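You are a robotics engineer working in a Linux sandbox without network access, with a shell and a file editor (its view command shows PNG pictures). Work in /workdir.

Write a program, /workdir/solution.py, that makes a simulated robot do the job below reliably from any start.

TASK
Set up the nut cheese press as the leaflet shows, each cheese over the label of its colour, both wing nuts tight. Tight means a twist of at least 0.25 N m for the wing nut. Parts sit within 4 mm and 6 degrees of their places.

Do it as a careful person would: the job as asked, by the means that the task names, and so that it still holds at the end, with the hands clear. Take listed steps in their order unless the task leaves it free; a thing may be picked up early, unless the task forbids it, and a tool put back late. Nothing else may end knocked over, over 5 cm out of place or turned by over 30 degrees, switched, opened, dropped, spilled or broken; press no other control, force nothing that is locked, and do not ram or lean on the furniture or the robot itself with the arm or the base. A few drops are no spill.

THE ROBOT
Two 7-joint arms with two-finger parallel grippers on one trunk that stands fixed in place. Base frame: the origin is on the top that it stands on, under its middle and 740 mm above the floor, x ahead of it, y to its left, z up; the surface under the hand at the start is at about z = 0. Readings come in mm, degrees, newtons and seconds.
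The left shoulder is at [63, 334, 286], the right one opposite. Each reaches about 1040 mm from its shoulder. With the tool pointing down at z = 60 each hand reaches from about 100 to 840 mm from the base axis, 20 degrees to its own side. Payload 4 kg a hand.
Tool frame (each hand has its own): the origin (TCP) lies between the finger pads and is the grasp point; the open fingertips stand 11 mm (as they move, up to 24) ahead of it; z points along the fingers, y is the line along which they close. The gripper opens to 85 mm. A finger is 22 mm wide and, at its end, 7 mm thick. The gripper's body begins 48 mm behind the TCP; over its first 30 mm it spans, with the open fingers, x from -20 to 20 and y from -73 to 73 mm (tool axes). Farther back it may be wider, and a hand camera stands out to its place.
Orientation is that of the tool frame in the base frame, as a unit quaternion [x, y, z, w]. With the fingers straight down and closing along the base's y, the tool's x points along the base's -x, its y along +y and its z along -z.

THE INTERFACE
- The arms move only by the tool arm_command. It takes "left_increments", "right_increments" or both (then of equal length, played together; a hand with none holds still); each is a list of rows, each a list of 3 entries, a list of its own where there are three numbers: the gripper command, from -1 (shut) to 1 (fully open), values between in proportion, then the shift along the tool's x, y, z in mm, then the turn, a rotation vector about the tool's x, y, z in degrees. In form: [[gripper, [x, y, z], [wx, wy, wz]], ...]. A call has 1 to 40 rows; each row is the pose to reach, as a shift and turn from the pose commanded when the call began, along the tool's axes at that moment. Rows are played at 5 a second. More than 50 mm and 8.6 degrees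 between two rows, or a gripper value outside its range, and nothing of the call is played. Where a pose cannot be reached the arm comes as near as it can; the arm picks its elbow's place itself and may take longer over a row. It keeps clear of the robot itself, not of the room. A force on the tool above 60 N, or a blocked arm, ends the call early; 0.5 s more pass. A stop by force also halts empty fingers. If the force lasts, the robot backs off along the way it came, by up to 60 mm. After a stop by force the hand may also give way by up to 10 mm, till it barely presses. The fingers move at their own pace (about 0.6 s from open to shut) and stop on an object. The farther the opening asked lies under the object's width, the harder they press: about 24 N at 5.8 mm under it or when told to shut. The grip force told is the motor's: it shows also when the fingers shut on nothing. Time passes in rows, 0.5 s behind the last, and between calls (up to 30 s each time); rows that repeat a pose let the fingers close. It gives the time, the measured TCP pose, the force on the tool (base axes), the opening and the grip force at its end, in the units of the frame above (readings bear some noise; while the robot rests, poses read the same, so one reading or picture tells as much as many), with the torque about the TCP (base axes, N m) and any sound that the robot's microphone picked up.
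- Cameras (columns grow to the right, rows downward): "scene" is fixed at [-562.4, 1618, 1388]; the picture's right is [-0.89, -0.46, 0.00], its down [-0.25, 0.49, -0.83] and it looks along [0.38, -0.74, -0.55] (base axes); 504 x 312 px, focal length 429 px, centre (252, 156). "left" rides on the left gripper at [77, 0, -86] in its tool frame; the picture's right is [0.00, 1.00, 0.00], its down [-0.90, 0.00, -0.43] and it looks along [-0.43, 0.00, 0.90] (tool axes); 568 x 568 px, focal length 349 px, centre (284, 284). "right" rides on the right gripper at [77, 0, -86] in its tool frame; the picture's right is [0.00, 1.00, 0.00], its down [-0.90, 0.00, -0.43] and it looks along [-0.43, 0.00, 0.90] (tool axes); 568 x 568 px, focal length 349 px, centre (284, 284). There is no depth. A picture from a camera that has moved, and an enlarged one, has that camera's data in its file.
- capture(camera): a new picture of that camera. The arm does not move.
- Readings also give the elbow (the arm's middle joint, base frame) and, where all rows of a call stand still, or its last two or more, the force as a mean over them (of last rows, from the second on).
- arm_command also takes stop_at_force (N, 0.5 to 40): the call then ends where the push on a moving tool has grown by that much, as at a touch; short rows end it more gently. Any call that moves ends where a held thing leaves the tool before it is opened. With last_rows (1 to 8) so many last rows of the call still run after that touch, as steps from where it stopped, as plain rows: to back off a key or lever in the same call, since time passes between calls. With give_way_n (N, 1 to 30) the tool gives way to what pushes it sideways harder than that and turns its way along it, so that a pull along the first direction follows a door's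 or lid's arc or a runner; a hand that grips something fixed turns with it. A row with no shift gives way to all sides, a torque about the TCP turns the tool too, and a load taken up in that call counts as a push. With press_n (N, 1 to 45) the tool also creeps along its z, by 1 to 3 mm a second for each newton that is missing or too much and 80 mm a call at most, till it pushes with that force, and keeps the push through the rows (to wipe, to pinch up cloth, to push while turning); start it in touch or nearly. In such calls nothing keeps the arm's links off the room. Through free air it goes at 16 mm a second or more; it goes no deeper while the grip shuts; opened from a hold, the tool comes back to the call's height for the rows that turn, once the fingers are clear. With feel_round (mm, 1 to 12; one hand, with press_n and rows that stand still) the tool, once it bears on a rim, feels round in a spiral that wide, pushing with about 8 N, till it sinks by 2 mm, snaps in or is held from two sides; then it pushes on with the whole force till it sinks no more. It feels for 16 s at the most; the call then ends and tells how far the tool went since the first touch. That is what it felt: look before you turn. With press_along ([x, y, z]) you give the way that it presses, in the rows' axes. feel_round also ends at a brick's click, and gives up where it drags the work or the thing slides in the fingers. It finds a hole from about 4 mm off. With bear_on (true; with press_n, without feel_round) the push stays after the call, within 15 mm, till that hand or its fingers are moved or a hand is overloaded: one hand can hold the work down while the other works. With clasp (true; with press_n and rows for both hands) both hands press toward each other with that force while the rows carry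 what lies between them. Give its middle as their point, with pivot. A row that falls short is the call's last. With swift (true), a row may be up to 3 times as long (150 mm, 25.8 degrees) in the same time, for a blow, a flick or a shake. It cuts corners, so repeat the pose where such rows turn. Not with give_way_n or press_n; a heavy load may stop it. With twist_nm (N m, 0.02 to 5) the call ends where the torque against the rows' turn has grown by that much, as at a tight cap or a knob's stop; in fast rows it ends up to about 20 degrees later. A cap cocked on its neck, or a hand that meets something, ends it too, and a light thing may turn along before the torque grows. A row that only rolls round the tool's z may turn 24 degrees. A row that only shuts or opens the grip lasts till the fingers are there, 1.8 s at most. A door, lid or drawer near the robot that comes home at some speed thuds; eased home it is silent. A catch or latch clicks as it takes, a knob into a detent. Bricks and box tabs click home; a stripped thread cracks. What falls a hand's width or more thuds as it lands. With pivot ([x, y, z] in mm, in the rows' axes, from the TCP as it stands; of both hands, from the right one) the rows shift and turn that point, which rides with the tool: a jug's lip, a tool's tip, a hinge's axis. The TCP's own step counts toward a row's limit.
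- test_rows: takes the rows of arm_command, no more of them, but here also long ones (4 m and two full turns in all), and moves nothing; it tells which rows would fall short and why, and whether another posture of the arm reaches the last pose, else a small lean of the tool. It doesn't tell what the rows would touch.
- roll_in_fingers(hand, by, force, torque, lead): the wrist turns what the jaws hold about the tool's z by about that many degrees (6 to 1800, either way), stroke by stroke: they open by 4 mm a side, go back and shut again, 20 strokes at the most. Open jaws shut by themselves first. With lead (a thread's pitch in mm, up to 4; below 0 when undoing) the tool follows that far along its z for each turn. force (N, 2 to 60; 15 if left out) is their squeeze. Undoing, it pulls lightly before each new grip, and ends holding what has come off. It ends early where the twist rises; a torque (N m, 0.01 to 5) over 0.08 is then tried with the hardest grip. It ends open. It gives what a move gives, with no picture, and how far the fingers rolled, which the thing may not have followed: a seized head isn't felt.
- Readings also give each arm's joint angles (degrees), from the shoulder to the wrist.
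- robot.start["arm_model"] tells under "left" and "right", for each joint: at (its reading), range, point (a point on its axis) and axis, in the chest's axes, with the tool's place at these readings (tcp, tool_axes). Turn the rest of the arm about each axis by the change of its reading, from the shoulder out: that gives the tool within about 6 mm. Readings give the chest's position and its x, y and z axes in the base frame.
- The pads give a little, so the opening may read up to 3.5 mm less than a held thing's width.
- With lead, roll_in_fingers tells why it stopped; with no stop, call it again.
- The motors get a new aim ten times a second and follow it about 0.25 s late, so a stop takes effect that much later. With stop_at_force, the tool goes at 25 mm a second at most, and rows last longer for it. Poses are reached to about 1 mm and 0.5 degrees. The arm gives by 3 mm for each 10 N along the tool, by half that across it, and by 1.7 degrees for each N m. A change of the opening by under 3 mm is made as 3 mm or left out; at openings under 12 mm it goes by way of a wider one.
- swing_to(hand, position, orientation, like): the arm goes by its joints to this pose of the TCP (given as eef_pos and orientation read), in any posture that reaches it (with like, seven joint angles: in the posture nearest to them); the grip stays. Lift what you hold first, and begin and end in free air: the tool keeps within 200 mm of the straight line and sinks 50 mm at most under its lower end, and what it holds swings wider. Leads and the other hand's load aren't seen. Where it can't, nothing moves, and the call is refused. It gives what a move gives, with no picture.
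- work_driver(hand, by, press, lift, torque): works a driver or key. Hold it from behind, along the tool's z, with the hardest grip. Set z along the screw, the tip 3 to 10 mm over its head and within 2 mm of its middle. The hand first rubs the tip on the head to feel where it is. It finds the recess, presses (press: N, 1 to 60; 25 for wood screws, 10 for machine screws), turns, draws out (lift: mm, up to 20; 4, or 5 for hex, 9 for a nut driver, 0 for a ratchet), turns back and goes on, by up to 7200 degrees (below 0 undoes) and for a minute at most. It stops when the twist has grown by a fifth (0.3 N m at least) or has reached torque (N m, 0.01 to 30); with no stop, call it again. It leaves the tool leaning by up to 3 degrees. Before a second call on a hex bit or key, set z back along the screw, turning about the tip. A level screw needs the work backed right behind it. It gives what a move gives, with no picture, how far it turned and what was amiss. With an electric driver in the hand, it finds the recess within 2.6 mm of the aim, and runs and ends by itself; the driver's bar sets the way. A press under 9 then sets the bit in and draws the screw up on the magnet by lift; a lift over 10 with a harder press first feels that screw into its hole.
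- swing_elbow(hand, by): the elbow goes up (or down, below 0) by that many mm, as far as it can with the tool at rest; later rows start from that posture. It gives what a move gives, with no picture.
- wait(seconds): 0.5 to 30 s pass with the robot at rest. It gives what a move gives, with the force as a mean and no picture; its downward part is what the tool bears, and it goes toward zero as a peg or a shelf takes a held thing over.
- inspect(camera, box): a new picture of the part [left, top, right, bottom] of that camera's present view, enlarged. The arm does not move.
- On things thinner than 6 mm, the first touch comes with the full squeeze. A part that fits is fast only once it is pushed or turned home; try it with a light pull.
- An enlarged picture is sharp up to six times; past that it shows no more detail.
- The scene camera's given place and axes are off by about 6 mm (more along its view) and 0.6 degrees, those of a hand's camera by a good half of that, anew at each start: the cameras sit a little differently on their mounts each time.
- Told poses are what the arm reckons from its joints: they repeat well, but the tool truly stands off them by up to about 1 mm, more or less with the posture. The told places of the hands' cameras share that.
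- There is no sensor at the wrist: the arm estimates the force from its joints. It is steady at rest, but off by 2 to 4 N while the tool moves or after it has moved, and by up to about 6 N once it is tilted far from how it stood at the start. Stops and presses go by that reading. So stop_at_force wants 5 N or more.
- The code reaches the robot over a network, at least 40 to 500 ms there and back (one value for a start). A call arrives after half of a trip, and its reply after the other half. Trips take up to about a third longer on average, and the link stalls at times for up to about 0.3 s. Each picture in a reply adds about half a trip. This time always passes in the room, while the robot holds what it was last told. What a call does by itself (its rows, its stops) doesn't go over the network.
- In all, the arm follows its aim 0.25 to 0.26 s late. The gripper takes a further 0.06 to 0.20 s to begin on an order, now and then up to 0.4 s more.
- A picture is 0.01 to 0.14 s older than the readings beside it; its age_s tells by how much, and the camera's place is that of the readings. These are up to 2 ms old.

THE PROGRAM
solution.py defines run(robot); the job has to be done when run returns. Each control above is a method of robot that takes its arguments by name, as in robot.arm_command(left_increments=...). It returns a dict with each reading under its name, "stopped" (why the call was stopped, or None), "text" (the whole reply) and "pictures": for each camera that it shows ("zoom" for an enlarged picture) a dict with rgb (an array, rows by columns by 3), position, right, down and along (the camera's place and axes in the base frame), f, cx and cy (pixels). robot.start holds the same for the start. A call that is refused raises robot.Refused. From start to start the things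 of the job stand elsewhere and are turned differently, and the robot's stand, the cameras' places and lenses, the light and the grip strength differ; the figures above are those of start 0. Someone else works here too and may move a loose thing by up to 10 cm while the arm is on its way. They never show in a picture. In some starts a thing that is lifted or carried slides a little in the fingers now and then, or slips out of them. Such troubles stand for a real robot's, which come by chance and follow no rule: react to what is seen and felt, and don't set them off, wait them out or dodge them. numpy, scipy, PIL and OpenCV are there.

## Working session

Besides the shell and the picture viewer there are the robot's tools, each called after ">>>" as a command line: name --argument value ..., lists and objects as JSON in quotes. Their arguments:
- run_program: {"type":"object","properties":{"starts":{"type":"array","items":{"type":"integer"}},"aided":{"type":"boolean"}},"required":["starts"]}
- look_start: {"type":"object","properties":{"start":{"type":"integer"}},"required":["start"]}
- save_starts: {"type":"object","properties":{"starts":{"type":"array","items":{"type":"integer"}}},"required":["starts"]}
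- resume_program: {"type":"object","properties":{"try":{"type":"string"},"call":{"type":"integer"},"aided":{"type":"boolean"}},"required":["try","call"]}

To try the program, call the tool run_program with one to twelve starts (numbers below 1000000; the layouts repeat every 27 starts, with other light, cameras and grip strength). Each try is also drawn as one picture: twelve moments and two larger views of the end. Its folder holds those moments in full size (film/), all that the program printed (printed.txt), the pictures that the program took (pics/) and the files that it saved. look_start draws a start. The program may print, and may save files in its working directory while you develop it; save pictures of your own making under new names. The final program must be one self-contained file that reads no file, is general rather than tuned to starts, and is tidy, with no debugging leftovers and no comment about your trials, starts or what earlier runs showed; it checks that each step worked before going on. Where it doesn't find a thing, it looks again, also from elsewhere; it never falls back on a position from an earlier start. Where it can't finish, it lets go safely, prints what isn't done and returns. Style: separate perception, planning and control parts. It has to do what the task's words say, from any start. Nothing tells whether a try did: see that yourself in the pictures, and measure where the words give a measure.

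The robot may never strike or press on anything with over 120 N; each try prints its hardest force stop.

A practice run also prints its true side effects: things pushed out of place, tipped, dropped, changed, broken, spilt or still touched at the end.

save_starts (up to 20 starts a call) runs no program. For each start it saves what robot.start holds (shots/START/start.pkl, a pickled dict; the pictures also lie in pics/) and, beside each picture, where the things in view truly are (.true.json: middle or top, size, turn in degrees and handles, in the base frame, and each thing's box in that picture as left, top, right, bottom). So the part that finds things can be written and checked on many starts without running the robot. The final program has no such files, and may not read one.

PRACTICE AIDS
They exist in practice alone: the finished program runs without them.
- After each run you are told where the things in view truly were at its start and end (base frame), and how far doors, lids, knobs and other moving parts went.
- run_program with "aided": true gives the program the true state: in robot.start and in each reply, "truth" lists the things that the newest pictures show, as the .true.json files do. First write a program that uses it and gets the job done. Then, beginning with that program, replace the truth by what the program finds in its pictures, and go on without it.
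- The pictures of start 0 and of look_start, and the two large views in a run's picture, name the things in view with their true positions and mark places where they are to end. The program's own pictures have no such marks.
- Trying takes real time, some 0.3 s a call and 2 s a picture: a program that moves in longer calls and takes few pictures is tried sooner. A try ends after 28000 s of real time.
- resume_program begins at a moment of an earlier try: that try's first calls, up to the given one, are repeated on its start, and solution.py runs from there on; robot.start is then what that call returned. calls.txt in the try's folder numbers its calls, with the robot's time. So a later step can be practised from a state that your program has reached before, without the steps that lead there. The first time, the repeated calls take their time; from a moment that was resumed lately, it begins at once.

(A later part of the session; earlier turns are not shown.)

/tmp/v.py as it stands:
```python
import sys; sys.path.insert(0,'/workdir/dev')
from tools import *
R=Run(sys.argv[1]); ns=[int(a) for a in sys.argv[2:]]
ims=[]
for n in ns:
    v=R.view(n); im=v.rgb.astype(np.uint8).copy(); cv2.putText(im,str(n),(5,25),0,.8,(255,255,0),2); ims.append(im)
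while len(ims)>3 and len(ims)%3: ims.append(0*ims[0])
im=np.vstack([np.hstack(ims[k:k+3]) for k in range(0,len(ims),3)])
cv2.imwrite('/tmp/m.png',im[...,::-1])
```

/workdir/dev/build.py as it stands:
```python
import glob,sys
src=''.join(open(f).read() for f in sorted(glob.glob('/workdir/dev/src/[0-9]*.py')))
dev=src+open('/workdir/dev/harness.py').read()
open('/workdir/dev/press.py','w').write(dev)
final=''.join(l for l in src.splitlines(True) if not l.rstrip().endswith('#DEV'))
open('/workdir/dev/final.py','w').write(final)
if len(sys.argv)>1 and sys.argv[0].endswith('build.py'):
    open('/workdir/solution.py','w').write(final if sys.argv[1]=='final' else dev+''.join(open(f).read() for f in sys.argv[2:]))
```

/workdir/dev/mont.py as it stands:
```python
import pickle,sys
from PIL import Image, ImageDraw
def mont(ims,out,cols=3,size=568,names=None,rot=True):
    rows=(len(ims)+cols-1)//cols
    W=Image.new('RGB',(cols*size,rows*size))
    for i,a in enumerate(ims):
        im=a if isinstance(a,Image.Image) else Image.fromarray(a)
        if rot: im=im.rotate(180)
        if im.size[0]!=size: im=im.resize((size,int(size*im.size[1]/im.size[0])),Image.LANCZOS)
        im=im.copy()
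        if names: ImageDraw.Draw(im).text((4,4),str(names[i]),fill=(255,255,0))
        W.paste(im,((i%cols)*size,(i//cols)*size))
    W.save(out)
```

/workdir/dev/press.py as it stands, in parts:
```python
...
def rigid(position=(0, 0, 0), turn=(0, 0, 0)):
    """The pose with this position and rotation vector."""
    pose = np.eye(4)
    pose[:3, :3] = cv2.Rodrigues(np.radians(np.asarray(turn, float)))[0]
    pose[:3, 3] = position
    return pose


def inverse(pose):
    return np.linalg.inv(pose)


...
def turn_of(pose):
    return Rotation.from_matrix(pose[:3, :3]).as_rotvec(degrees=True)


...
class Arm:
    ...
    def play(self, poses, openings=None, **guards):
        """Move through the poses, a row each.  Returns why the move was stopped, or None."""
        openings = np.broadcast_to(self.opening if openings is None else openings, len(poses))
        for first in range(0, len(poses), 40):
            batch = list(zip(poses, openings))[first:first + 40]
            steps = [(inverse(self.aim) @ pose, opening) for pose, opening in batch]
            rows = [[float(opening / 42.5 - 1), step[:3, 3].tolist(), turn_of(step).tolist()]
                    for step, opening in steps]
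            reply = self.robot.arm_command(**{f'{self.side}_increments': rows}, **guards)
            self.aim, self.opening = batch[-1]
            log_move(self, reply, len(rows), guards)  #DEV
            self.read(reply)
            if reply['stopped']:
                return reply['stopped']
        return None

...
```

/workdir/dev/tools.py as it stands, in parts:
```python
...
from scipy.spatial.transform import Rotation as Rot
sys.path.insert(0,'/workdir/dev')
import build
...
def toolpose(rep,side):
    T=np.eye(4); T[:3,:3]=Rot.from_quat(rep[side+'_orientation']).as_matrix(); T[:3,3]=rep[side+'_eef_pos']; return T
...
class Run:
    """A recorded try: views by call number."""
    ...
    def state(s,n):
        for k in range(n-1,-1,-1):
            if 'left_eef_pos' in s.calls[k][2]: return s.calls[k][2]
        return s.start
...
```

```bash
cd /workdir; f(){ sed 's/  */ /g' | cut -c1-${1:-230}; }; sed -n '/===== drip pan/,/===== mould/p' runs/011_start20/log.txt | grep -v ' fallen ' | f 200 | head -90
```

```text
#18 ===== drip pan
#18 grasp drip pan 2.35 [432.77 285.28 24.06 272.34 -0. -0. ]
#19 l t=49.1 n=5 [433.4 285.8 131.6 272.5 -0.1 -0.2] e [0.63 0.52 0.26] [-0.1 -0.2 0.2] w 85.30 0.10 F [0.2 1. 0. ] Tz 0.17 sw -13 q7 -80 
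#20 follow drip pan 0.81 [432.54 297.45 4. ] [0.26 0.18 0. ] | err [ 0.5 0.5 -0.5] tilt 0 92.21
#21 l t=50.6 n=2 [433.2 284.9 49.3 271.8 0.1 0.2] e [ 0.84 -0.05 -0.5 ] [ 0.1 0.2 -0.3] w 85.30 0.00 F [1. 0.4 0.9] Tz 0.03 sw -13 q7 -72 
#22 l t=52.4 n=6 [432.7 285.2 23.9 271.8 -0. 0.2] e [ 0.54 -0.31 -0.66] [-0. 0.2 -0.3] w 85.30 0.10 F [0.4 1. 1.9] Tz 0.06 sw -12 q7 -69 stop_at_force
#23 l t=53.6 n=1 [432.8 285.3 24.1 271.8 -0. 0.2] e [ 0.64 -0.21 -0.46] [-0. 0.2 -0.3] w 75.90 10.70 F [-0.2 1.3 2.2] Tz 0.12 sw -12 q7 -69 
#24 l t=60.3 n=20 [359.4 -20.6 60.1 271.9 -0.1 0.2] e [ 0.6 0.06 -0.2 ] [-0.1 0.1 0.2] w 75.90 11.10 F [-0.5 0.8 -1.4] Tz 0.02 sw -17 q7 -118 
#25 held drip pan 0.60 [0.21 0.02 9.53] [0.02 3.08 0.01] | err [0.9 1.7 1. ] tilt 5
#25 follow slab 0.90 [358.41 -9.91 0. ] [ 0.02 -1.39 0. ] | err [ 1.4 -0.9 -0.2] tilt 0 92.08
#26 l t=64.4 n=2 [359.2 -21.2 69.3 271.7 2.8 0.3] e [0.35 0.79 0.17] [-0.2 0. -0. ] w 75.90 10.70 F [-0.8 0.6 -2.7] Tz -0.13 sw -18 q7 -121 
#27 elbow -14.57
#28 held drip pan 0.70 [-1.51 0.25 3.49] [0.06 8.33 0.02] | err [0.4 1. 1.1] tilt 9
#28 follow slab 0.90 [358.48 -8.51 0. ] [0.08 0. 0. ] | err [ 0.5 0.5 -0.2] tilt 0 92.12
#29 l t=68.8 n=5 [358.7 -23.8 70.2 271.7 11.7 0.5] e [ 0.04 0.21 -0.49] [ 0.3 -0. -0. ] w 75.90 11.10 F [0.1 0.7 0. ] Tz 0.04 sw -18 q7 -131 
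#30 elbow -14.07
#31 held drip pan 0.62 [-3.09 -0.07 4.02] [0.06 7.57 0.02] | err [0.9 0.5 0.6] tilt 9
#31 follow slab 0.89 [358.3 -7.66 0. ] [-0.1 0.86 0. ] | err [ 0.3 1.3 -0.2] tilt 0 92.12
#31 MISHAP the drip pan does not stay upright in the fingers
#32 l t=77.2 n=20 [362.5 -23.9 170.2 271.7 11.1 0.4] e [ -63.25 -299.26 116.14] [-7.9 -0.2 2.2] w 71.20 0.00 F [0. 0.4 0.2] Tz 0.08 sw -14 q7 -136 stopped in row 3 (left hand): the held thing left the
#33 l t=78.8 n=3 [362.5 -23.8 200.3 271.7 11.1 0.4] e [0. 0.1 0.1] [ 0. 0. -0.] w 85.30 0.00 F [ 0.1 0.8 -1. ] Tz 0.01 sw -13 q7 -136 
#34 r t=79.8 n=2 [ 339.3 -320.7 165.2 200. -0. -0. ] e [-0.7 -0.7 0.2] [ 0. -0. 0.] w 85.30 0.10 F [-0.6 1.7 0.6] Tz -0.01 sw 1 q7 21 
#35 l t=81.3 n=4 [362.6 14.3 198.2 269.8 0.2 -0.2] e [0.33 0.07 0.32] [ 0.2 -0.2 -0.2] w 85.30 0.00 F [ 0.4 0.3 -0.3] Tz 0.02 sw -9 q7 -126 
#37 l t=85.4 n=16 [383.8 -23.1 197.6 150.1 0.2 -0.1] e [-0.12 0.17 -0.28] [ 0.2 -0.1 0.1] w 85.30 0.00 F [ 0.4 1.5 -0.2] Tz -0.11 sw 5 q7 -21 
#38 check drip pan 0.59 [-0.97 -6.33 1.04] 0.47 | err [ 0.5 3.2 -3.4] tilt 2
#38 sought drip pan 0.75 [357.43 -16.71 31.66] 1.41 | err [ 0.4 1.3 -0.3] tilt 2
#38 grasp drip pan 2.54 [357.12 -4.44 42.88 91.06 -1.34 -0.44]
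#39 l t=118.3 n=11 [356.9 -3.8 149.7 91.1 -1.1 -0.3] e [-0.22 0.64 -0.46] [0.2 0.1 0.1] w 85.30 0.00 F [0.1 1.4 0.3] Tz -0.11 sw 12 q7 29 
#40 follow drip pan 0.73 [357.6 -17.71 23.11] [ 0.1 -0.8 0. ] | err [ 0.5 0.5 -0.3] tilt 2 91.24
#41 l t=119.9 n=2 [357.5 -5.7 68.9 91.1 -1. -0.3] e [ 0.09 0.19 -0.44] [ 0.4 0.1 -0. ] w 85.30 0.00 F [0.6 1.1 0.3] Tz -0.12 sw 12 q7 26 
#42 l t=121.7 n=6 [357.1 -4.8 43. 91.1 -1. -0.4] e [ 0.01 0.63 -0.32] [ 0.3 0. -0. ] w 85.30 0.00 F [-0.1 1.4 1. ] Tz 0.11 sw 12 q7 24 stop_at_force
#43 l t=122.9 n=1 [357. -4.8 43.1 91.1 -1. -0.4] e [-0.09 0.63 -0.22] [ 0.3 0. -0. ] w 75.90 10.70 F [-0.3 1.6 1.8] Tz 0.14 sw 12 q7 24 
#44 l t=125.8 n=10 [357.9 3.7 60.3 91.9 0.4 -0.1] e [-0.05 -0.22 -0.19] [ 0.1 -0.1 -0.1] w 75.90 10.70 F [ 0.4 0.5 -1.9] Tz -0.01 sw 12 q7 24 
#45 held drip pan 0.58 [-0.36 0.09 0.45] [-0. -0.19 -0. ] | err [ 0.2 0.6 -0.9] tilt 1
#45 follow slab 0.74 [358.27 -8.28 0. ] [-0.13 0.24 0. ] | err [ 0.3 0.7 -0.2] tilt 0 91.72
#46 l t=129.6 n=1 [357.3 4. 49.1 91.9 0.4 0.1] e [-0.79 0.28 -0.06] [ 0.1 0.1 -0.2] w 75.90 11.20 F [ 0.6 0.5 -0.9] Tz -0.01 sw 12 q7 24 
#46 entry [ 0.8 -0.5 -9.33] 0.12
#47 l t=131.2 n=4 [358.6 3.6 41.8 91.9 0.4 0.1] e [-0.28 0.38 3.98] [ 0.1 0.1 -0.2] w 75.90 11.00 F [-0.6 0.8 -1.9] Tz -0.11 sw 12 q7 24 stop_at_force stopped in row 4 (left hand): the force on the to
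#47 seat drip pan [-0.5 -0.1 -4.03] [-0.6 0.8 -1.9]
#48 held drip pan 0.55 [ 0.41 -0.07 -0.12] [0. 0.96 0. ] | err [ 1. 0.1 -1.3] tilt 0
#49 l t=135.0 n=2 [358.1 4. 62.2 91.9 1.1 -0.1] e [0.13 0.19 1.21] [-0. -0.1 -0.1] w 75.90 10.60 F [ 0.5 0.3 -3.4] Tz -0.26 sw 12 q7 24 
#50 held drip pan 0.55 [ 0.03 -0.03 0.66] [-0. -0.21 -0. ] | err [ 0.6 0.7 -1.7] tilt 1
#50 follow slab 0.78 [358.84 -7.71 0. ] [0.44 0.81 0. ] | err [ 0.8 1.3 -0.2] tilt 0 91.83
#51 l t=138.6 n=1 [358.6 3.4 49.2 91.9 1.1 0. ] e [ 0.81 -0.21 0.76] [ 0.1 -0. -0.3] w 75.90 11.10 F [ 0.7 1.3 -2.6] Tz 0.02 sw 12 q7 24 
#51 entry [-0.65 0.37 -8.73] 0.12
#52 l t=140.0 n=4 [357.3 4. 38.8 91.9 0.9 0.1] e [0.17 0.02 1.1 ] [-0.2 0. -0.2] w 75.90 10.70 F [-0.1 1. 0.7] Tz 0.27 sw 12 q7 23 stop_at_force
#52 seat drip pan [ 0.68 -0.14 -0.39] [-0.1 1. 0.7]
#53 l t=141.6 n=4 [357.3 4.1 93.8 92.4 0.7 -0.1] e [0.17 0.12 1.1 ] [-0.3 -0.1 0.2] w 85.30 0.10 F [ 0.9 0.9 -1.1] Tz -0.15 sw 12 q7 25 
#54 check drip pan 0.71 [-0.6 0.19 0.2 ] 0.63 | err [ 0.7 0.6 -0.2] tilt 0
#54 ===== drain plate
#54 grasp drain plate 24.02 [346.1 208.94 34.97 120. 0. 0. ]
#55 l t=145.9 n=11 [346.6 208.7 96.4 120.2 -0.3 -0.1] e [ 0.5 -0.24 1.43] [-0.3 -0.1 0.2] w 56.40 0.00 F [ 0.6 -0.7 -0.4] Tz 0.02 sw 6 q7 28 
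#56 follow drain plate 0.71 [345.54 208.62 4. ] [-0.56 -0.31 0. ] | err [0.5 0.6 0. ] tilt 0 0.00
#57 l t=147.2 n=1 [345.1 208.8 60.6 120. -0.2 0.1] e [-0.44 0.18 -0.37] [-0.2 0.1 0.2] w 56.40 0.10 F [0.1 2. 0.5] Tz 0.04 sw 6 q7 25 
#58 l t=149.0 n=6 [346.1 208.5 34.8 120. -0.2 -0. ] e [ 0.13 0.05 -0.54] [-0.2 -0. 0.2] w 56.40 0.00 F [0.7 1.1 1.6] Tz 0.16 sw 5 q7 23 stop_at_force
#59 l t=150.2 n=1 [346.2 208.5 35. 120. -0.3 0. ] e [ 0.23 0.05 -0.34] [-0.3 0. 0.2] w 44.50 8.10 F [0.6 1.2 0.8] Tz 0.19 sw 5 q7 23 
#60 r t=152.3 n=6 [ 419.7 -381. 229.5 200. 0.1 0.1] e [-0.3 -1. -0.5] [0.1 0.1 0. ] w 85.30 0.00 F [-1. 0. 0.4] Tz -0.01 sw 3 q7 33 
#61 l t=159.1 n=24 [360.6 -73.4 73.4 226.9 0.2 -0.2] e [-0.54 0.2 -1.2 ] [ 0.1 0.1 -0.3] w 44.50 8.50 F [0.8 0.3 0.6] Tz 0.07 sw -13 q7 -85 
#62 held drain plate 0.62 [ 0.32 -0.06 0.23] [ 0.87 0.5 -0. ] | err [0.5 0.6 0.2] tilt 0
#62 follow drip pan 0.68 [358.56 -8.57 19. ] [ 0.17 -0.05 0. ] | err [ 1.6 0.4 -0.5] tilt 0 92.16
#63 l t=162.0 n=1 [361.8 -74.3 63.2 226.9 0.2 -0.2] e [ 0.56 -0.39 0.37] [ 0.1 0.1 -0.3] w 44.50 8.30 F [0.7 1.3 0.4] Tz 0.02 sw -13 q7 -84 
#63 entry [-0.56 0.39 -8.67] -14.77
#64 l t=163.4 n=4 [361.5 -74.3 54.2 226.9 -0. -0.3] e [ 0.83 -0.77 2.04] [-0.1 -0. -0.3] w 44.50 8.80 F [0.1 2. 4. ] Tz 0.03 sw -13 q7 -84 stop_at_force
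#64 seat drain plate [-0.31 0.5 -1.67] [0.1 2. 4. ]
#65 l t=165.2 n=4 [361.1 -73.8 108.2 227.4 -0.1 -0.4] e [-0.4 0.5 -1. ] [-0.1 -0.2 0.2] w 49.70 0.00 F [-0.2 1.2 -1.4] Tz -0.18 sw -13 q7 -86 
#66 check drain plate 0.72 [0.01 0.44 0.62] 1.32 | err [1.2 0.4 0.9] tilt 0
#66 ===== drain plate
#66 grasp drain plate 1.19 [342.69 293.78 34.97 225. -0. 0. ]
#67 l t=169.1 n=12 [342.7 294.9 94. 224.8 0.1 0. ] e [ 0.01 1.12 -0.97] [ 0.1 0. -0.2] w 56.70 0.10 F [-0.8 0. 0.8] Tz 0.07 sw -8 q7 -32 
#68 follow drain plate 0.74 [342.58 293.79 4. ] [-0.1 0.01 0. ] | err [0.6 0.8 0. ] tilt 0 0.00
#69 l t=170.5 n=1 [342.2 293.9 60.7 225.3 0.2 0.1] e [-0.38 0.11 -0.27] [0.2 0.1 0.1] w 56.70 0.10 F [-0.2 1.1 0.8] Tz 0.00 sw -8 q7 -28 
#70 l t=172.3 n=6 [342.5 292.7 35.3 225.3 0.1 -0.1] e [-0.47 -0.98 0.06] [ 0.1 -0.1 0.1] w 56.70 0.10 F [0.5 1.1 0.8] Tz 0.19 sw -6 q7 -24 stop_at_force
#71 l t=173.3 n=1 [342.4 292.7 35.3 225.3 0.1 -0.1] e [-0.57 -0.98 0.06] [ 0.1 -0.1 0.1] w 39.50 0.00 F [0.6 1.1 0.8] Tz 0.20 sw -6 q7 -24 
#71 MISHAP the fingers missed the drain plate
#72 l t=174.9 n=3 [342.3 293. 65.6 225.3 0. -0.1] e [-0.67 -0.68 0.36] [ 0. -0.1 0.1] w 49.70 0.00 F [ 1.5 1.1 -2.2] Tz -0.24 sw -8 q7 -28 
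#73 l t=176.8 n=6 [354.8 315.2 153.7 239.9 -0.1 -0.1] e [-0.28 -0.24 0.03] [-0.1 -0.1 -0.1] w 85.30 0.10 F [ 0.1 -0.4 -0.1] Tz -0.05 sw -8 q7 -50 
#75 l t=180.8 n=16 [354.4 271.5 153.8 119.9 0.2 0.1] e [-0.68 -0.64 0.13] [ 0.2 0.1 -0.1] w 85.30 0.10 F [ 0.8 2.2 -0.5] Tz 0.01 sw -1 q7 51 
#76 check drain plate 0.05 [ 3.57 2.54 -4.89] 1.58 | err [ 2.2 68.2 -4.6] tilt 0
#76 sought drain plate 0.82 [301.9 248. 10.9] 0.89 | err [ 0.9 1. -0.1] tilt 0
#76 grasp drain plate inf False
#76 grasp drain plate 23.48 [306.88 252.78 36.08 179.86 -12.37 12.83]
#77 l t=190.4 n=12 [305.6 252.1 95.2 180. -12.3 13.2] e [-1.28 -0.68 -0.88] [0.1 0.4 0.1] w 53.30 0.00 F [2.8 1.2 1.4] Tz 0.08 sw -6 q7 23 
#78 follow drain plate 0.72 [302.09 247.57 3.9 ] [ 0.29 -0.38 0. ] | err [ 1.2 0.6 -0.1] tilt 0 -0.18
#79 l t=191.7 n=1 [308.3 252.1 63.4 180. -12.3 13.1] e [ 1.13 -0.3 1.32] [0.1 0.3 0.2] w 53.30 0.10 F [1.2 1. 0.7] Tz 0.15 sw -6 q7 28 
#80 l t=193.5 n=6 [307. 252.6 36. 180. -12.3 13.1] e [-0.17 0.2 -0.08] [0.1 0.3 0.2] w 53.30 0.10 F [1.4 0.4 1.4] Tz 0.12 sw -5 q7 32 stop_at_force
#81 l t=194.5 n=1 [306.9 252.9 36.7 180. -12.4 13. ] e [-0.27 0.5 0.62] [-0. 0.2 0.2] w 41.60 3.10 F [1.6 0.9 3.4] Tz -0.02 sw -5 q7 33 
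#82 held drain plate 0.38 [1.4 0.22 1.73] [12.32 -7.42 -0.94] | err [ 2.2 5. -2. ] tilt 1
#83 l t=201.2 n=3 [319.2 252.2 53.9 180. -12.3 12.8] e [-27.13 2.64 0.03] [-0.3 0.6 -0.2] w 40.30 0.00 F [ 1.7 -0.1 -0.2] Tz -0.08 sw -6 q7 29 stopped in row 3 (left hand): the held thing left the too
#83 MISHAP stopped in row 3 (left hand): the held thing left the tool; the commanded pose is now the measured one
#84 l t=202.6 n=3 [319.3 252.6 83.8 180.1 -12.3 12.6] e [ 0.1 0.4 -0.1] [-0.3 0.5 -0. ] w 54.30 0.10 F [ 1.4 0.5 -2.9] Tz -0.17 sw -6 q7 25 
```

```bash
cd /workdir; f(){ sed 's/  */ /g' | cut -c1-${1:-230}; }; awk '/^#85 /{f=1} /===== mould/{exit} f' runs/011_start20/log.txt | grep -v ' fallen ' | grep -v -e 'w 85' -e '^#[0-9]*    .*w 5[0-9]' | f 170 | head -50; grep -B6 -A3 'MISHAP stopped in row 1 (right' runs/011_start20/log.txt | f 200;  grep -B4 -A12 'MISHAP' runs/011_start15/log.txt | grep -v ' fallen ' | f 200; python /tmp/v.py 011_start20 74 78 82
```

```text
#88 check drain plate 0.00 [0. 0. 0.] 0.00 | err [-1.4 65.4 0.3] tilt 0
#88 sought drain plate 0.74 [302.01 241.23 11. ] 0.00 | err [1. 0.2 0. ] tilt 0
#88 grasp drain plate inf False
#88 grasp drain plate 23.09 [307.67 237.97 36.28 15. 8.49 14.7 ]
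#90 follow drain plate 0.75 [301.61 241.3 4. ] [-0.41 0.07 0. ] | err [0.6 0.3 0. ] tilt 0 0.00
#93 l t=220.3 n=1 [307.7 237.6 37.3 15.2 8.3 15.2] e [ 0.44 -0.44 1.02] [-0.1 0.4 -0. ] w 40.30 0.30 F [2.2 1.3 2.2] Tz 0.25 sw 4 q7 135 
#93 MISHAP the fingers missed the drain plate
#98 check drain plate 0.00 [0. 0. 0.] 0.00 | err [-1.4 65.4 0.3] tilt 0
#98 sought drain plate 0.70 [299.46 247.1 11.32] 0.51 | err [0.5 1.1 0.3] tilt 0
#98 grasp drain plate inf False
#98 grasp drain plate 29.02 [308.61 246.88 37.82 180.13 0.46 24.1 ]
#100 follow drain plate 0.76 [300.36 246.85 4.32] [ 0.91 -0.31 0. ] | err [1.4 0.8 0.3] tilt 0 0.03
#103 l t=240.7 n=1 [309. 246.8 38.3 180.1 0.2 24.7] e [ 0. -0.2 0.3] [-0.3 0.6 -0.1] w 41.10 1.20 F [1.5 1.5 1.9] Tz 0.28 sw -8 q7 5 
#103 MISHAP the fingers missed the drain plate
#108 check drain plate 0.00 [0. 0. 0.] 0.00 | err [-1.4 65.4 0.3] tilt 0
#108 sought drain plate 0.70 [299.34 247.22 10.68] 0.50 | err [ 0.3 0.2 -0.3] tilt 0
#108 grasp drain plate inf False
#108 grasp drain plate 30.85 [308.66 247.15 37.12 180.15 0.13 24.46]
#110 follow drain plate 0.75 [299.32 246.99 3.68] [ 0.03 -0.25 0. ] | err [ 0.4 -0. -0.3] tilt 0 0.11
#113 l t=263.7 n=1 [308.8 247. 37. 180.4 -0.2 25.1] e [-0.08 -0.5 0.57] [-0.2 0.6 -0.1] w 42.40 4.20 F [1.8 1.7 1.9] Tz 0.22 sw -11 q7 9 
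#114 held drain plate 0.71 [-0.03 0.01 -0.1 ] [ 0. -0.13 0. ] | err [ 0.4 -0. -0.2] tilt 0
#115 l t=265.9 n=4 [351.3 243.6 54.1 180.2 -0.5 25.3] e [ 0.04 -0.51 -0.24] [-0.2 0.6 0.1] w 42.40 3.60 F [ 0.1 1.4 -1.2] Tz 0.01 sw -13 q7 8 
#116 l t=267.8 n=5 [351.9 243.5 36.9 180.2 -0.5 25.2] e [ 0.64 -0.61 2.56] [-0.2 0.4 0.1] w 42.40 3.50 F [1.2 0.7 2.9] Tz 0.24 sw -13 q7 9 stop_at_force stopped in row 5 
#121 check drain plate 0.00 [0. 0. 0.] 0.00 | err [-1.4 65.4 0.3] tilt 0
#121 sought drain plate 0.72 [342.36 243.8 10.77] 1.03 | err [ 0.4 0.8 -0.2] tilt 0
#121 grasp drain plate 1.55 [342.66 243.49 34.74 44.75 0.73 0.73]
#123 follow drain plate 0.70 [342.21 244.2 3.77] [-0.06 0.32 0. ] | err [ 0.3 1.1 -0.2] tilt 0 -0.24
#126 l t=285.9 n=1 [342.4 243.6 34.8 44.8 0.5 1.3] e [-0.3 0.08 0.13] [-0.3 0.6 -0. ] w 44.70 8.80 F [0.4 1.1 2.2] Tz 0.02 sw 1 q7 118 
#127 l t=291.2 n=17 [357.2 -8.8 75.8 32.3 -0.5 1.3] e [-1.16 -0. 1.17] [-0.3 0.7 0.1] w 44.70 9.10 F [1. 1. 0.3] Tz 0.03 sw 3 q7 99 
#128 held drain plate 0.53 [-0.1 0.28 -0.23] [ 0.47 -0.47 -0. ] | err [ 1.1 0.6 -0. ] tilt 1
#128 follow drip pan 0.65 [357.18 -7.99 19. ] [-1.38 0.58 0. ] | err [ 0.2 1. -0.5] tilt 0 92.33
#129 l t=294.1 n=1 [357.2 -8.5 62.2 32.3 -0.4 1.3] e [-0.14 -0.14 -0.21] [-0.2 0.7 0.1] w 44.70 8.80 F [0.3 1.1 0.8] Tz 0.11 sw 4 q7 98 
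#129 entry [ 0.15 0.08 -8.09] -74.91
#130 l t=295.5 n=4 [357.6 -8.3 53.9 32.3 -0.3 1.4] e [ 0.11 -0.02 1.58] [-0.1 0.7 0.1] w 44.70 9.00 F [0.2 1.4 4.7] Tz 0.13 sw 4 q7 98 stop_at_force
#130 seat drain plate [-0.23 -0.18 -1.79] [0.2 1.4 4.7]
#131 l t=297.5 n=4 [358.5 -8.2 107.5 32.3 -0.5 1.3] e [ 0.9 0.1 -1.4] [-0.3 0.7 0.1] w 49.90 0.10 F [ 0. 0.8 -1.4] Tz -0.06 sw 4 q7 98 
#132 check drain plate 0.76 [0.01 0.11 0.2 ] 0.90 | err [0.1 0.1 0.5] tilt 0
#132 ===== drain plate
#132 grasp drain plate 23.24 [339.16 378.53 34.97 45. 0. -0. ]
#134 follow drain plate 0.75 [338.72 379.13 4. ] [-0.44 0.6 0. ] | err [0.7 1.1 0. ] tilt 0 0.00
#137 l t=305.8 n=1 [338.5 378.9 35.8 45. -0.4 0.6] e [-0.64 -0.15 0.26] [-0.4 0.6 0.1] w 44.70 9.80 F [ 0.8 -0.4 1.2] Tz 0.01 sw 0 q7 150 
#138 l t=314.6 n=32 [353.1 57.3 76.6 226.9 0.1 0. ] e [-1.58 -0.44 1.2 ] [-0.3 0.6 -0.4] w 44.70 9.60 F [0.2 0.1 0.5] Tz 0.04 sw -30 q7 -48 
#139 elbow -8.76
#140 held drain plate 0.59 [0.72 0.05 0.35] [ 0.71 -0.71 -0. ] | err [ 0.7 0.6 -0.3] tilt 1
#140 follow drip pan 0.66 [358.25 -7.89 19. ] [1.06 0.09 0. ] | err [ 1.2 1.1 -0.5] tilt 0 91.96
#141 l t=319.5 n=1 [355.5 57.5 63.5 227.4 0.2 0.1] e [-0.07 0.1 -0.04] [-0.2 0.7 0. ] w 44.70 9.20 F [0.2 0.4 0.4] Tz 0.13 sw -9 q7 -73 
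#141 entry [ 0.6 0.04 -8.06] 89.61
#142 l t=321.1 n=4 [355.9 57.1 55.6 227.4 0.2 0.1] e [-0.27 -0.35 2.11] [-0.2 0.7 0. ] w 44.50 8.70 F [1.6 0.6 1.7] Tz -0.03 sw -9 q7 -73 stop_at_force stopped in row 4 (
#142 seat drain plate [ 0.2 0.44 -2.16] [1.6 0.6 1.7]
#144 check drain plate 0.73 [-0.18 0.53 0.2 ] 0.92 | err [0.9 1. 0.5] tilt 0
#255 follow bar 0.89 [ 541.24 -367.75 -0.1 ] [-0.27 -0.07 0. ] | err [-0. 1.2 -0.3] tilt 0 88.28
#256 r t=515.3 n=3 [ 544.8 -382.6 60.1 268.5 0.6 10.2] e [ 0.78 0.21 -0.38] [0.2 0.2 0.2] w 40.30 0.00 F [-0.3 3. 0.9] Tz 0.04 sw 4 q7 99 
#257 r t=517.1 n=6 [ 543.7 -382.8 33.5 268.5 0.7 10.1] e [-0.14 0.35 -1.04] [0.3 0.1 0.2] w 40.30 0.00 F [-0.5 1.7 -0.6] Tz 0.06 sw 4 q7 99 stop_at_force
#258 r t=518.3 n=1 [ 543.7 -382.8 33.8 268.5 0.7 10.1] e [-0.14 0.35 -0.74] [0.3 0.1 0.2] w 32.50 25.10 F [-0.6 2. 0. ] Tz 0.01 sw 4 q7 99 
#259 held bar 0.76 [-0.1 -0.77 0.92] [-0. 0.45 0.1 ] | err [-0.9 1.2 -1. ] tilt 0
#260 r t=523.1 n=21 [ 543.7 -382.8 40.4 268.5 0.5 10.3] e [ 292.73 -347.79 -11.04] [-0.5 -1.8 -1.6] w 0.00 16.80 F [ 0.1 1.5 -0.5] Tz 0.16 sw 3 q7 99 stopped in row 1 (right hand): the held thing left
#260 MISHAP stopped in row 1 (right hand): the held thing left the tool; the commanded pose is now the measured one
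#261 r t=524.7 n=3 [ 543.6 -383.4 70.2 268.5 0.5 10. ] e [-0.1 -0.6 -0.2] [-0. -0.3 -0. ] w 41.10 0.10 F [-1.1 1. 0. ] Tz 0.01 sw 3 q7 98 
#262 r t=526.4 n=5 [ 539.8 -342.8 154.4 270.2 0.1 0.2] e [-0.18 0.1 -0.11] [0.1 0.2 0.2] w 85.30 0.10 F [-0.3 1.4 0.6] Tz -0.07 sw 1 q7 95 
#264 r t=530.5 n=16 [ 561.7 -380.5 154.6 149.9 0. 0.1] e [ 0.07 -0.1 0.09] [ 0. 0.1 -0.1] w 85.30 0.00 F [-0.7 0.2 0.6] Tz 0.10 sw 22 q7 -4 
#33 l t=87.5 n=5 [364.9 194.8 35.5 240. -0.1 0.1] e [-0.51 0.26 -0.14] [-0.1 0.1 0. ] w 56.40 0.10 F [-0.2 -0.5 -0.7] Tz 0.28 sw -6 q7 -65 stop_at_force
#34 l t=89.0 n=1 [364.9 194.8 35.9 240. -0.1 0.1] e [-0.51 0.26 0.26] [-0.1 0.1 0. ] w 44.50 22.80 F [-0.5 -0.6 -0.4] Tz 0.32 sw -6 q7 -65 
#35 r t=91.5 n=7 [ 420.8 -380.3 229.9 200. 0.1 0.1] e [ 0.8 -0.3 -0.1] [0.1 0.1 0. ] w 85.20 0.10 F [-2.7 -0.6 1.1] Tz 0.01 sw -3 q7 26 
#36 l t=98.5 n=24 [345. -84.5 82.8 135. 0.4 -0. ] e [-0.14 0.69 7.3 ] [ 0.3 -0.1 -0.2] w 40.80 0.20 F [ 0.1 0.6 -0.7] Tz 0.18 sw 9 q7 -19 stopped in row 24 (left hand): the held thing left the tool; t
#36 MISHAP stopped in row 24 (left hand): the held thing left the tool; the commanded pose is now the measured one
#37 l t=100.1 n=3 [345.3 -84.4 112.8 135. 0.3 0. ] e [0.3 0.1 0. ] [ 0.1 -0. -0.2] w 49.70 0.10 F [ 1.7 0.9 -1.3] Tz 0.11 sw 9 q7 -18 
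#38 l t=102.1 n=5 [ 357.5 -106.3 168.5 119.8 0.2 -0.3] e [-0.37 0.06 -0.8 ] [ 0.2 -0.3 -0.2] w 85.20 0.10 F [-1.3 0.1 0.2] Tz 0.18 sw 12 q7 -4 
#40 l t=107.5 n=20 [357.9 -63.1 169.1 239.9 0.1 -0.2] e [ 0.03 -0.05 -0.2 ] [ 0.1 -0.2 -0.1] w 85.20 0.10 F [ 0.5 -0.5 -0.7] Tz 0.13 sw -7 q7 -106 
#41 check drain plate 0.24 [ 0.04 -1.93 -2.52] 1.69 | err [-11.5 -21.6 -11.2] tilt 12
```

View /tmp/m.png

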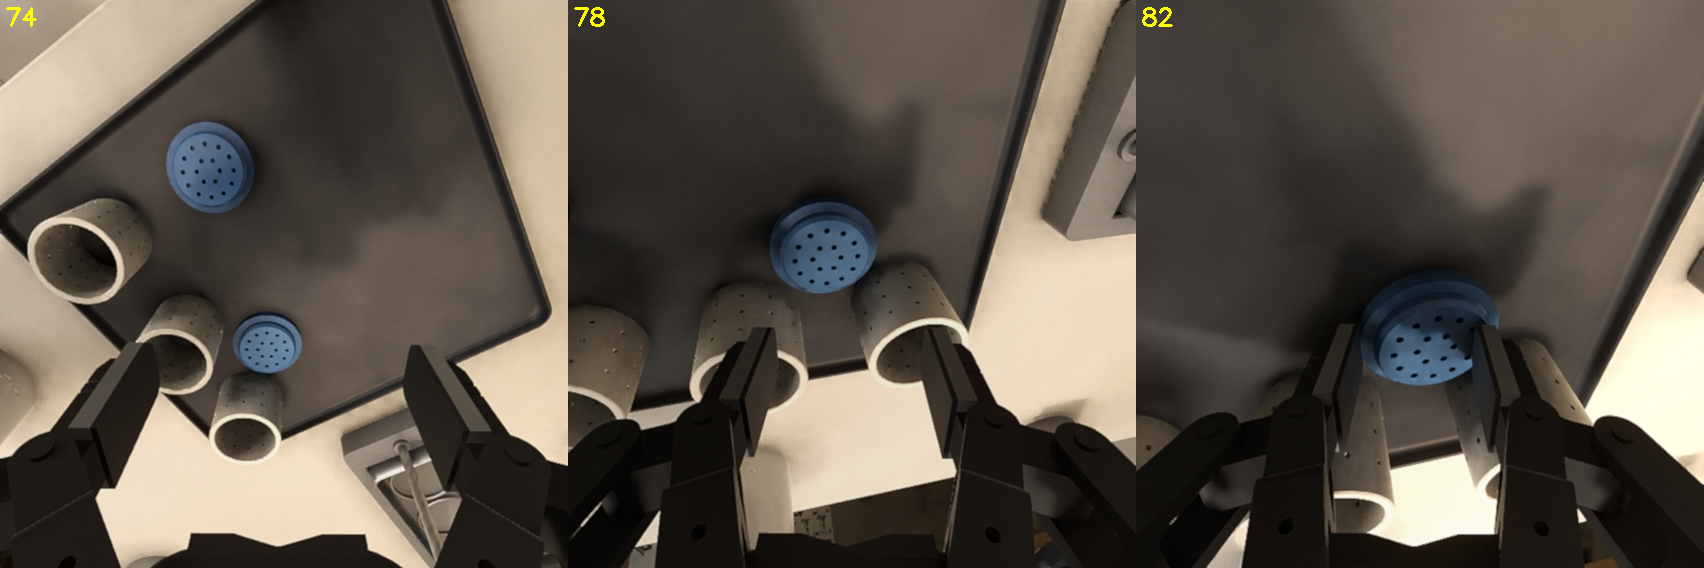

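```bash
cd /workdir; cat > /tmp/c1.py <<'E'
import sys; sys.path.insert(0,'/workdir/dev')
from tools import *
import collections
texts=collections.Counter()
for name in sys.argv[1:]:
    R=Run(name); cmd={s:toolpose(R.start,s) for s in ('left','right')}; errs=[]; 
    for k,(n,kw,r) in enumerate(R.calls):
        if 'left_eef_pos' not in r: continue
        s=kw.get('hand') or ('left' if 'left_increments' in kw else 'right'); P=toolpose(r,s)
        if n=='arm_command':
            g,p,w=kw[s+'_increments'][-1]; cmd[s]=cmd[s]@rigid(p,w)
        extra=[l for l in r['text'].split('\n') if l and not l.startswith(('time','left','right','chest','truth'))]
        for l in extra: texts[re.sub(r'[-\d.]+','N',l)]+=1
        reset='commanded pose' in r['text'] or 'press_n' in kw
        e=(P-cmd[s])[:3,3]; a=turn_of(P@inverse(cmd[s]))
        if reset: cmd[s]=P
        else:
            errs.append((np.linalg.norm(e),np.linalg.norm(a)))
            if name==sys.argv[1] and (np.linalg.norm(e)>2 or np.linalg.norm(a)>.9): print(k+1,n,s,e,a,r[s+'_force'],[x for x in kw if 'incr' not in x],bool(r['stopped']))
    print(name,np.percentile(errs,[50,90,99,100],axis=0).T)
for t,c in texts.most_common(): print(c,t[:250])
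E
python /tmp/c1.py 011_start24 011_start20 011_start9 011_start0 | tail -50 | cut -c1-260
```

```text
41 arm_command left [-0.46  0.07  2.85] [-0.   -0.   -0.03] [-1.7, 1.2, 4.7] ['stop_at_force'] False
55 arm_command left [-1.94 -0.53  0.9 ] [0.03 0.11 0.14] [-3.1, 1.4, 1.0] [] False
90 arm_command left [-1.94 -0.54  0.82] [0.28 0.16 0.26] [-2.1, 0.4, 1.5] [] False
129 arm_command right [ 0.18 -0.73 -1.97] [ 0.02  0.05 -0.17] [-2.1, 0.1, 1.4] [] False
166 arm_command right [ 0.65  0.18 -1.9 ] [-0.08 -0.08  0.08] [-0.4, -1.6, 0.6] [] False
233 arm_command right [1.87 0.95 0.86] [ 0.19 -0.44 -0.25] [-0.3, 0.0, 1.0] [] False
235 arm_command right [1.84 0.43 2.76] [ 0.01 -0.27 -0.28] [-1.8, -2.0, 5.1] ['stop_at_force'] False
239 arm_command right [1.82 1.21 0.2 ] [ 0.37 -0.35  0.  ] [-1.5, 0.3, -1.2] [] False
240 arm_command right [ 1.78  1.39 -0.  ] [ 0.54 -0.42 -0.02] [-0.8, 0.7, -1.4] [] False
242 arm_command right [2.42 1.73 0.02] [ 0.44 -0.38 -0.24] [-2.1, 0.1, 0.6] [] False
243 arm_command right [ 2.34  2.11 -0.06] [ 0.36 -0.24 -0.24] [-1.4, -0.2, 2.8] ['stop_at_force'] False
244 arm_command right [ 2.44  2.51 -0.16] [ 0.44 -0.38 -0.24] [-0.6, 2.6, 2.7] [] False
245 arm_command right [ 3.14  2.21 -0.06] [ 0.5  -0.38 -0.1 ] [-0.7, -0.2, 0.0] [] False
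246 swing_elbow right [ 2.74  1.81 -0.46] [ 0.39 -0.35 -0.35] [-0.9, -0.1, -0.5] ['hand', 'by'] False
247 arm_command right [ 2.74  2.41 -0.26] [ 0.39 -0.35 -0.35] [-0.8, 1.6, -0.3] [] False
248 arm_command right [ 4.05  1.21 -0.13] [ 0.24 -0.68 -0.13] [0.6, -1.4, -0.7] ['twist_nm'] False
249 arm_command right [ 3.65  1.81 -0.43] [ 0.31 -0.21  0.01] [-1.9, 0.4, 0.0] [] False
250 swing_elbow right [ 2.15  1.91 -0.13] [ 0.2  -0.18 -0.13] [-1.7, 0.6, 1.4] ['hand', 'by'] False
251 arm_command right [ 2.45  2.41 -0.03] [ 0.31 -0.21 -0.1 ] [-0.2, 1.5, 0.9] [] False
252 arm_command right [0.49 2.7  0.09] [ 0.51 -0.16 -0.24] [-5.8, 3.4, -0.2] ['twist_nm'] False
253 arm_command right [ 3.19  2.   -0.31] [ 0.31 -0.21 -0.1 ] [-0.2, -1.5, 1.0] [] False
254 swing_elbow right [ 2.09  1.9  -0.01] [ 0.23 -0.07 -0.13] [-0.5, 0.1, -1.6] ['hand', 'by'] False
255 arm_command right [ 2.19  1.9  -0.11] [ 0.23 -0.07 -0.13] [0.0, 0.5, -1.3] [] False
256 arm_command right [ 3.67  0.91 -0.07] [ 0.33 -0.35 -0.6 ] [1.2, -4.9, 0.6] ['twist_nm'] False
257 arm_command right [ 2.87  2.51 -0.77] [ 0.25 -0.43 -0.1 ] [-0.4, -1.2, 0.8] [] False
258 swing_elbow right [ 2.27  2.21 -0.37] [ 0.28 -0.32 -0.13] [-1.0, 0.7, -1.1] ['hand', 'by'] False
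259 arm_command right [ 2.07  2.01 -0.27] [ 0.28 -0.32 -0.13] [-1.5, 0.4, -1.2] [] False
260 arm_command right [ 0.7   2.27 -0.26] [ 0.57  0.06 -0.24] [-7.5, -0.4, 1.3] ['twist_nm'] False
261 arm_command right [3.4  1.67 0.14] [ 0.31 -0.21 -0.1 ] [-1.2, 0.7, 0.3] [] False
262 swing_elbow right [ 2.1   1.77 -0.36] [ 0.09 -0.15 -0.13] [-2.3, 0.5, -0.4] ['hand', 'by'] False
263 arm_command right [2.6  0.67 0.04] [ 0.06 -0.26 -0.24] [-1.2, -2.2, 1.7] [] False
266 arm_command right [1.6  1.85 0.14] [ 0.28 -0.32 -0.13] [-2.6, -0.4, -0.5] [] False
267 arm_command right [ 0.79  2.58 -2.69] [ 0.19 -0.33 -0.06] [-2.5, 0.1, 0.6] [] False
011_start24 [[1.14 2.88 3.91 4.23]
 [0.25 0.44 0.69 0.77]]
011_start20 [[1.15 1.82 2.78 3.34]
 [0.29 0.56 0.77 0.9 ]]
011_start9 [[ 1.05  1.85  4.59 18.43]
 [ 0.23  0.42  0.71  1.88]]
011_start0 [[0.98 1.81 2.47 2.69]
 [0.26 0.52 0.72 0.84]]
29 stopped in row N (right hand): the force on the tool changed by as much as was asked; the commanded pose now lies on the row's line, as far along as the tool got
6 stopped in row N (left hand): the force on the tool changed by as much as was asked; the commanded pose now lies on the row's line, as far along as the tool got
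3 stopped in row N (right hand): the held thing left the tool; the commanded pose is now the measured one
2 stopped in row N (left hand): the held thing left the tool; the commanded pose is now the measured one
2 the right tool went since the first touch: [N, N, N]
1 stopped in row N (right hand): it sank and bears again, or is held from two sides; the commanded pose is now the measured one
```

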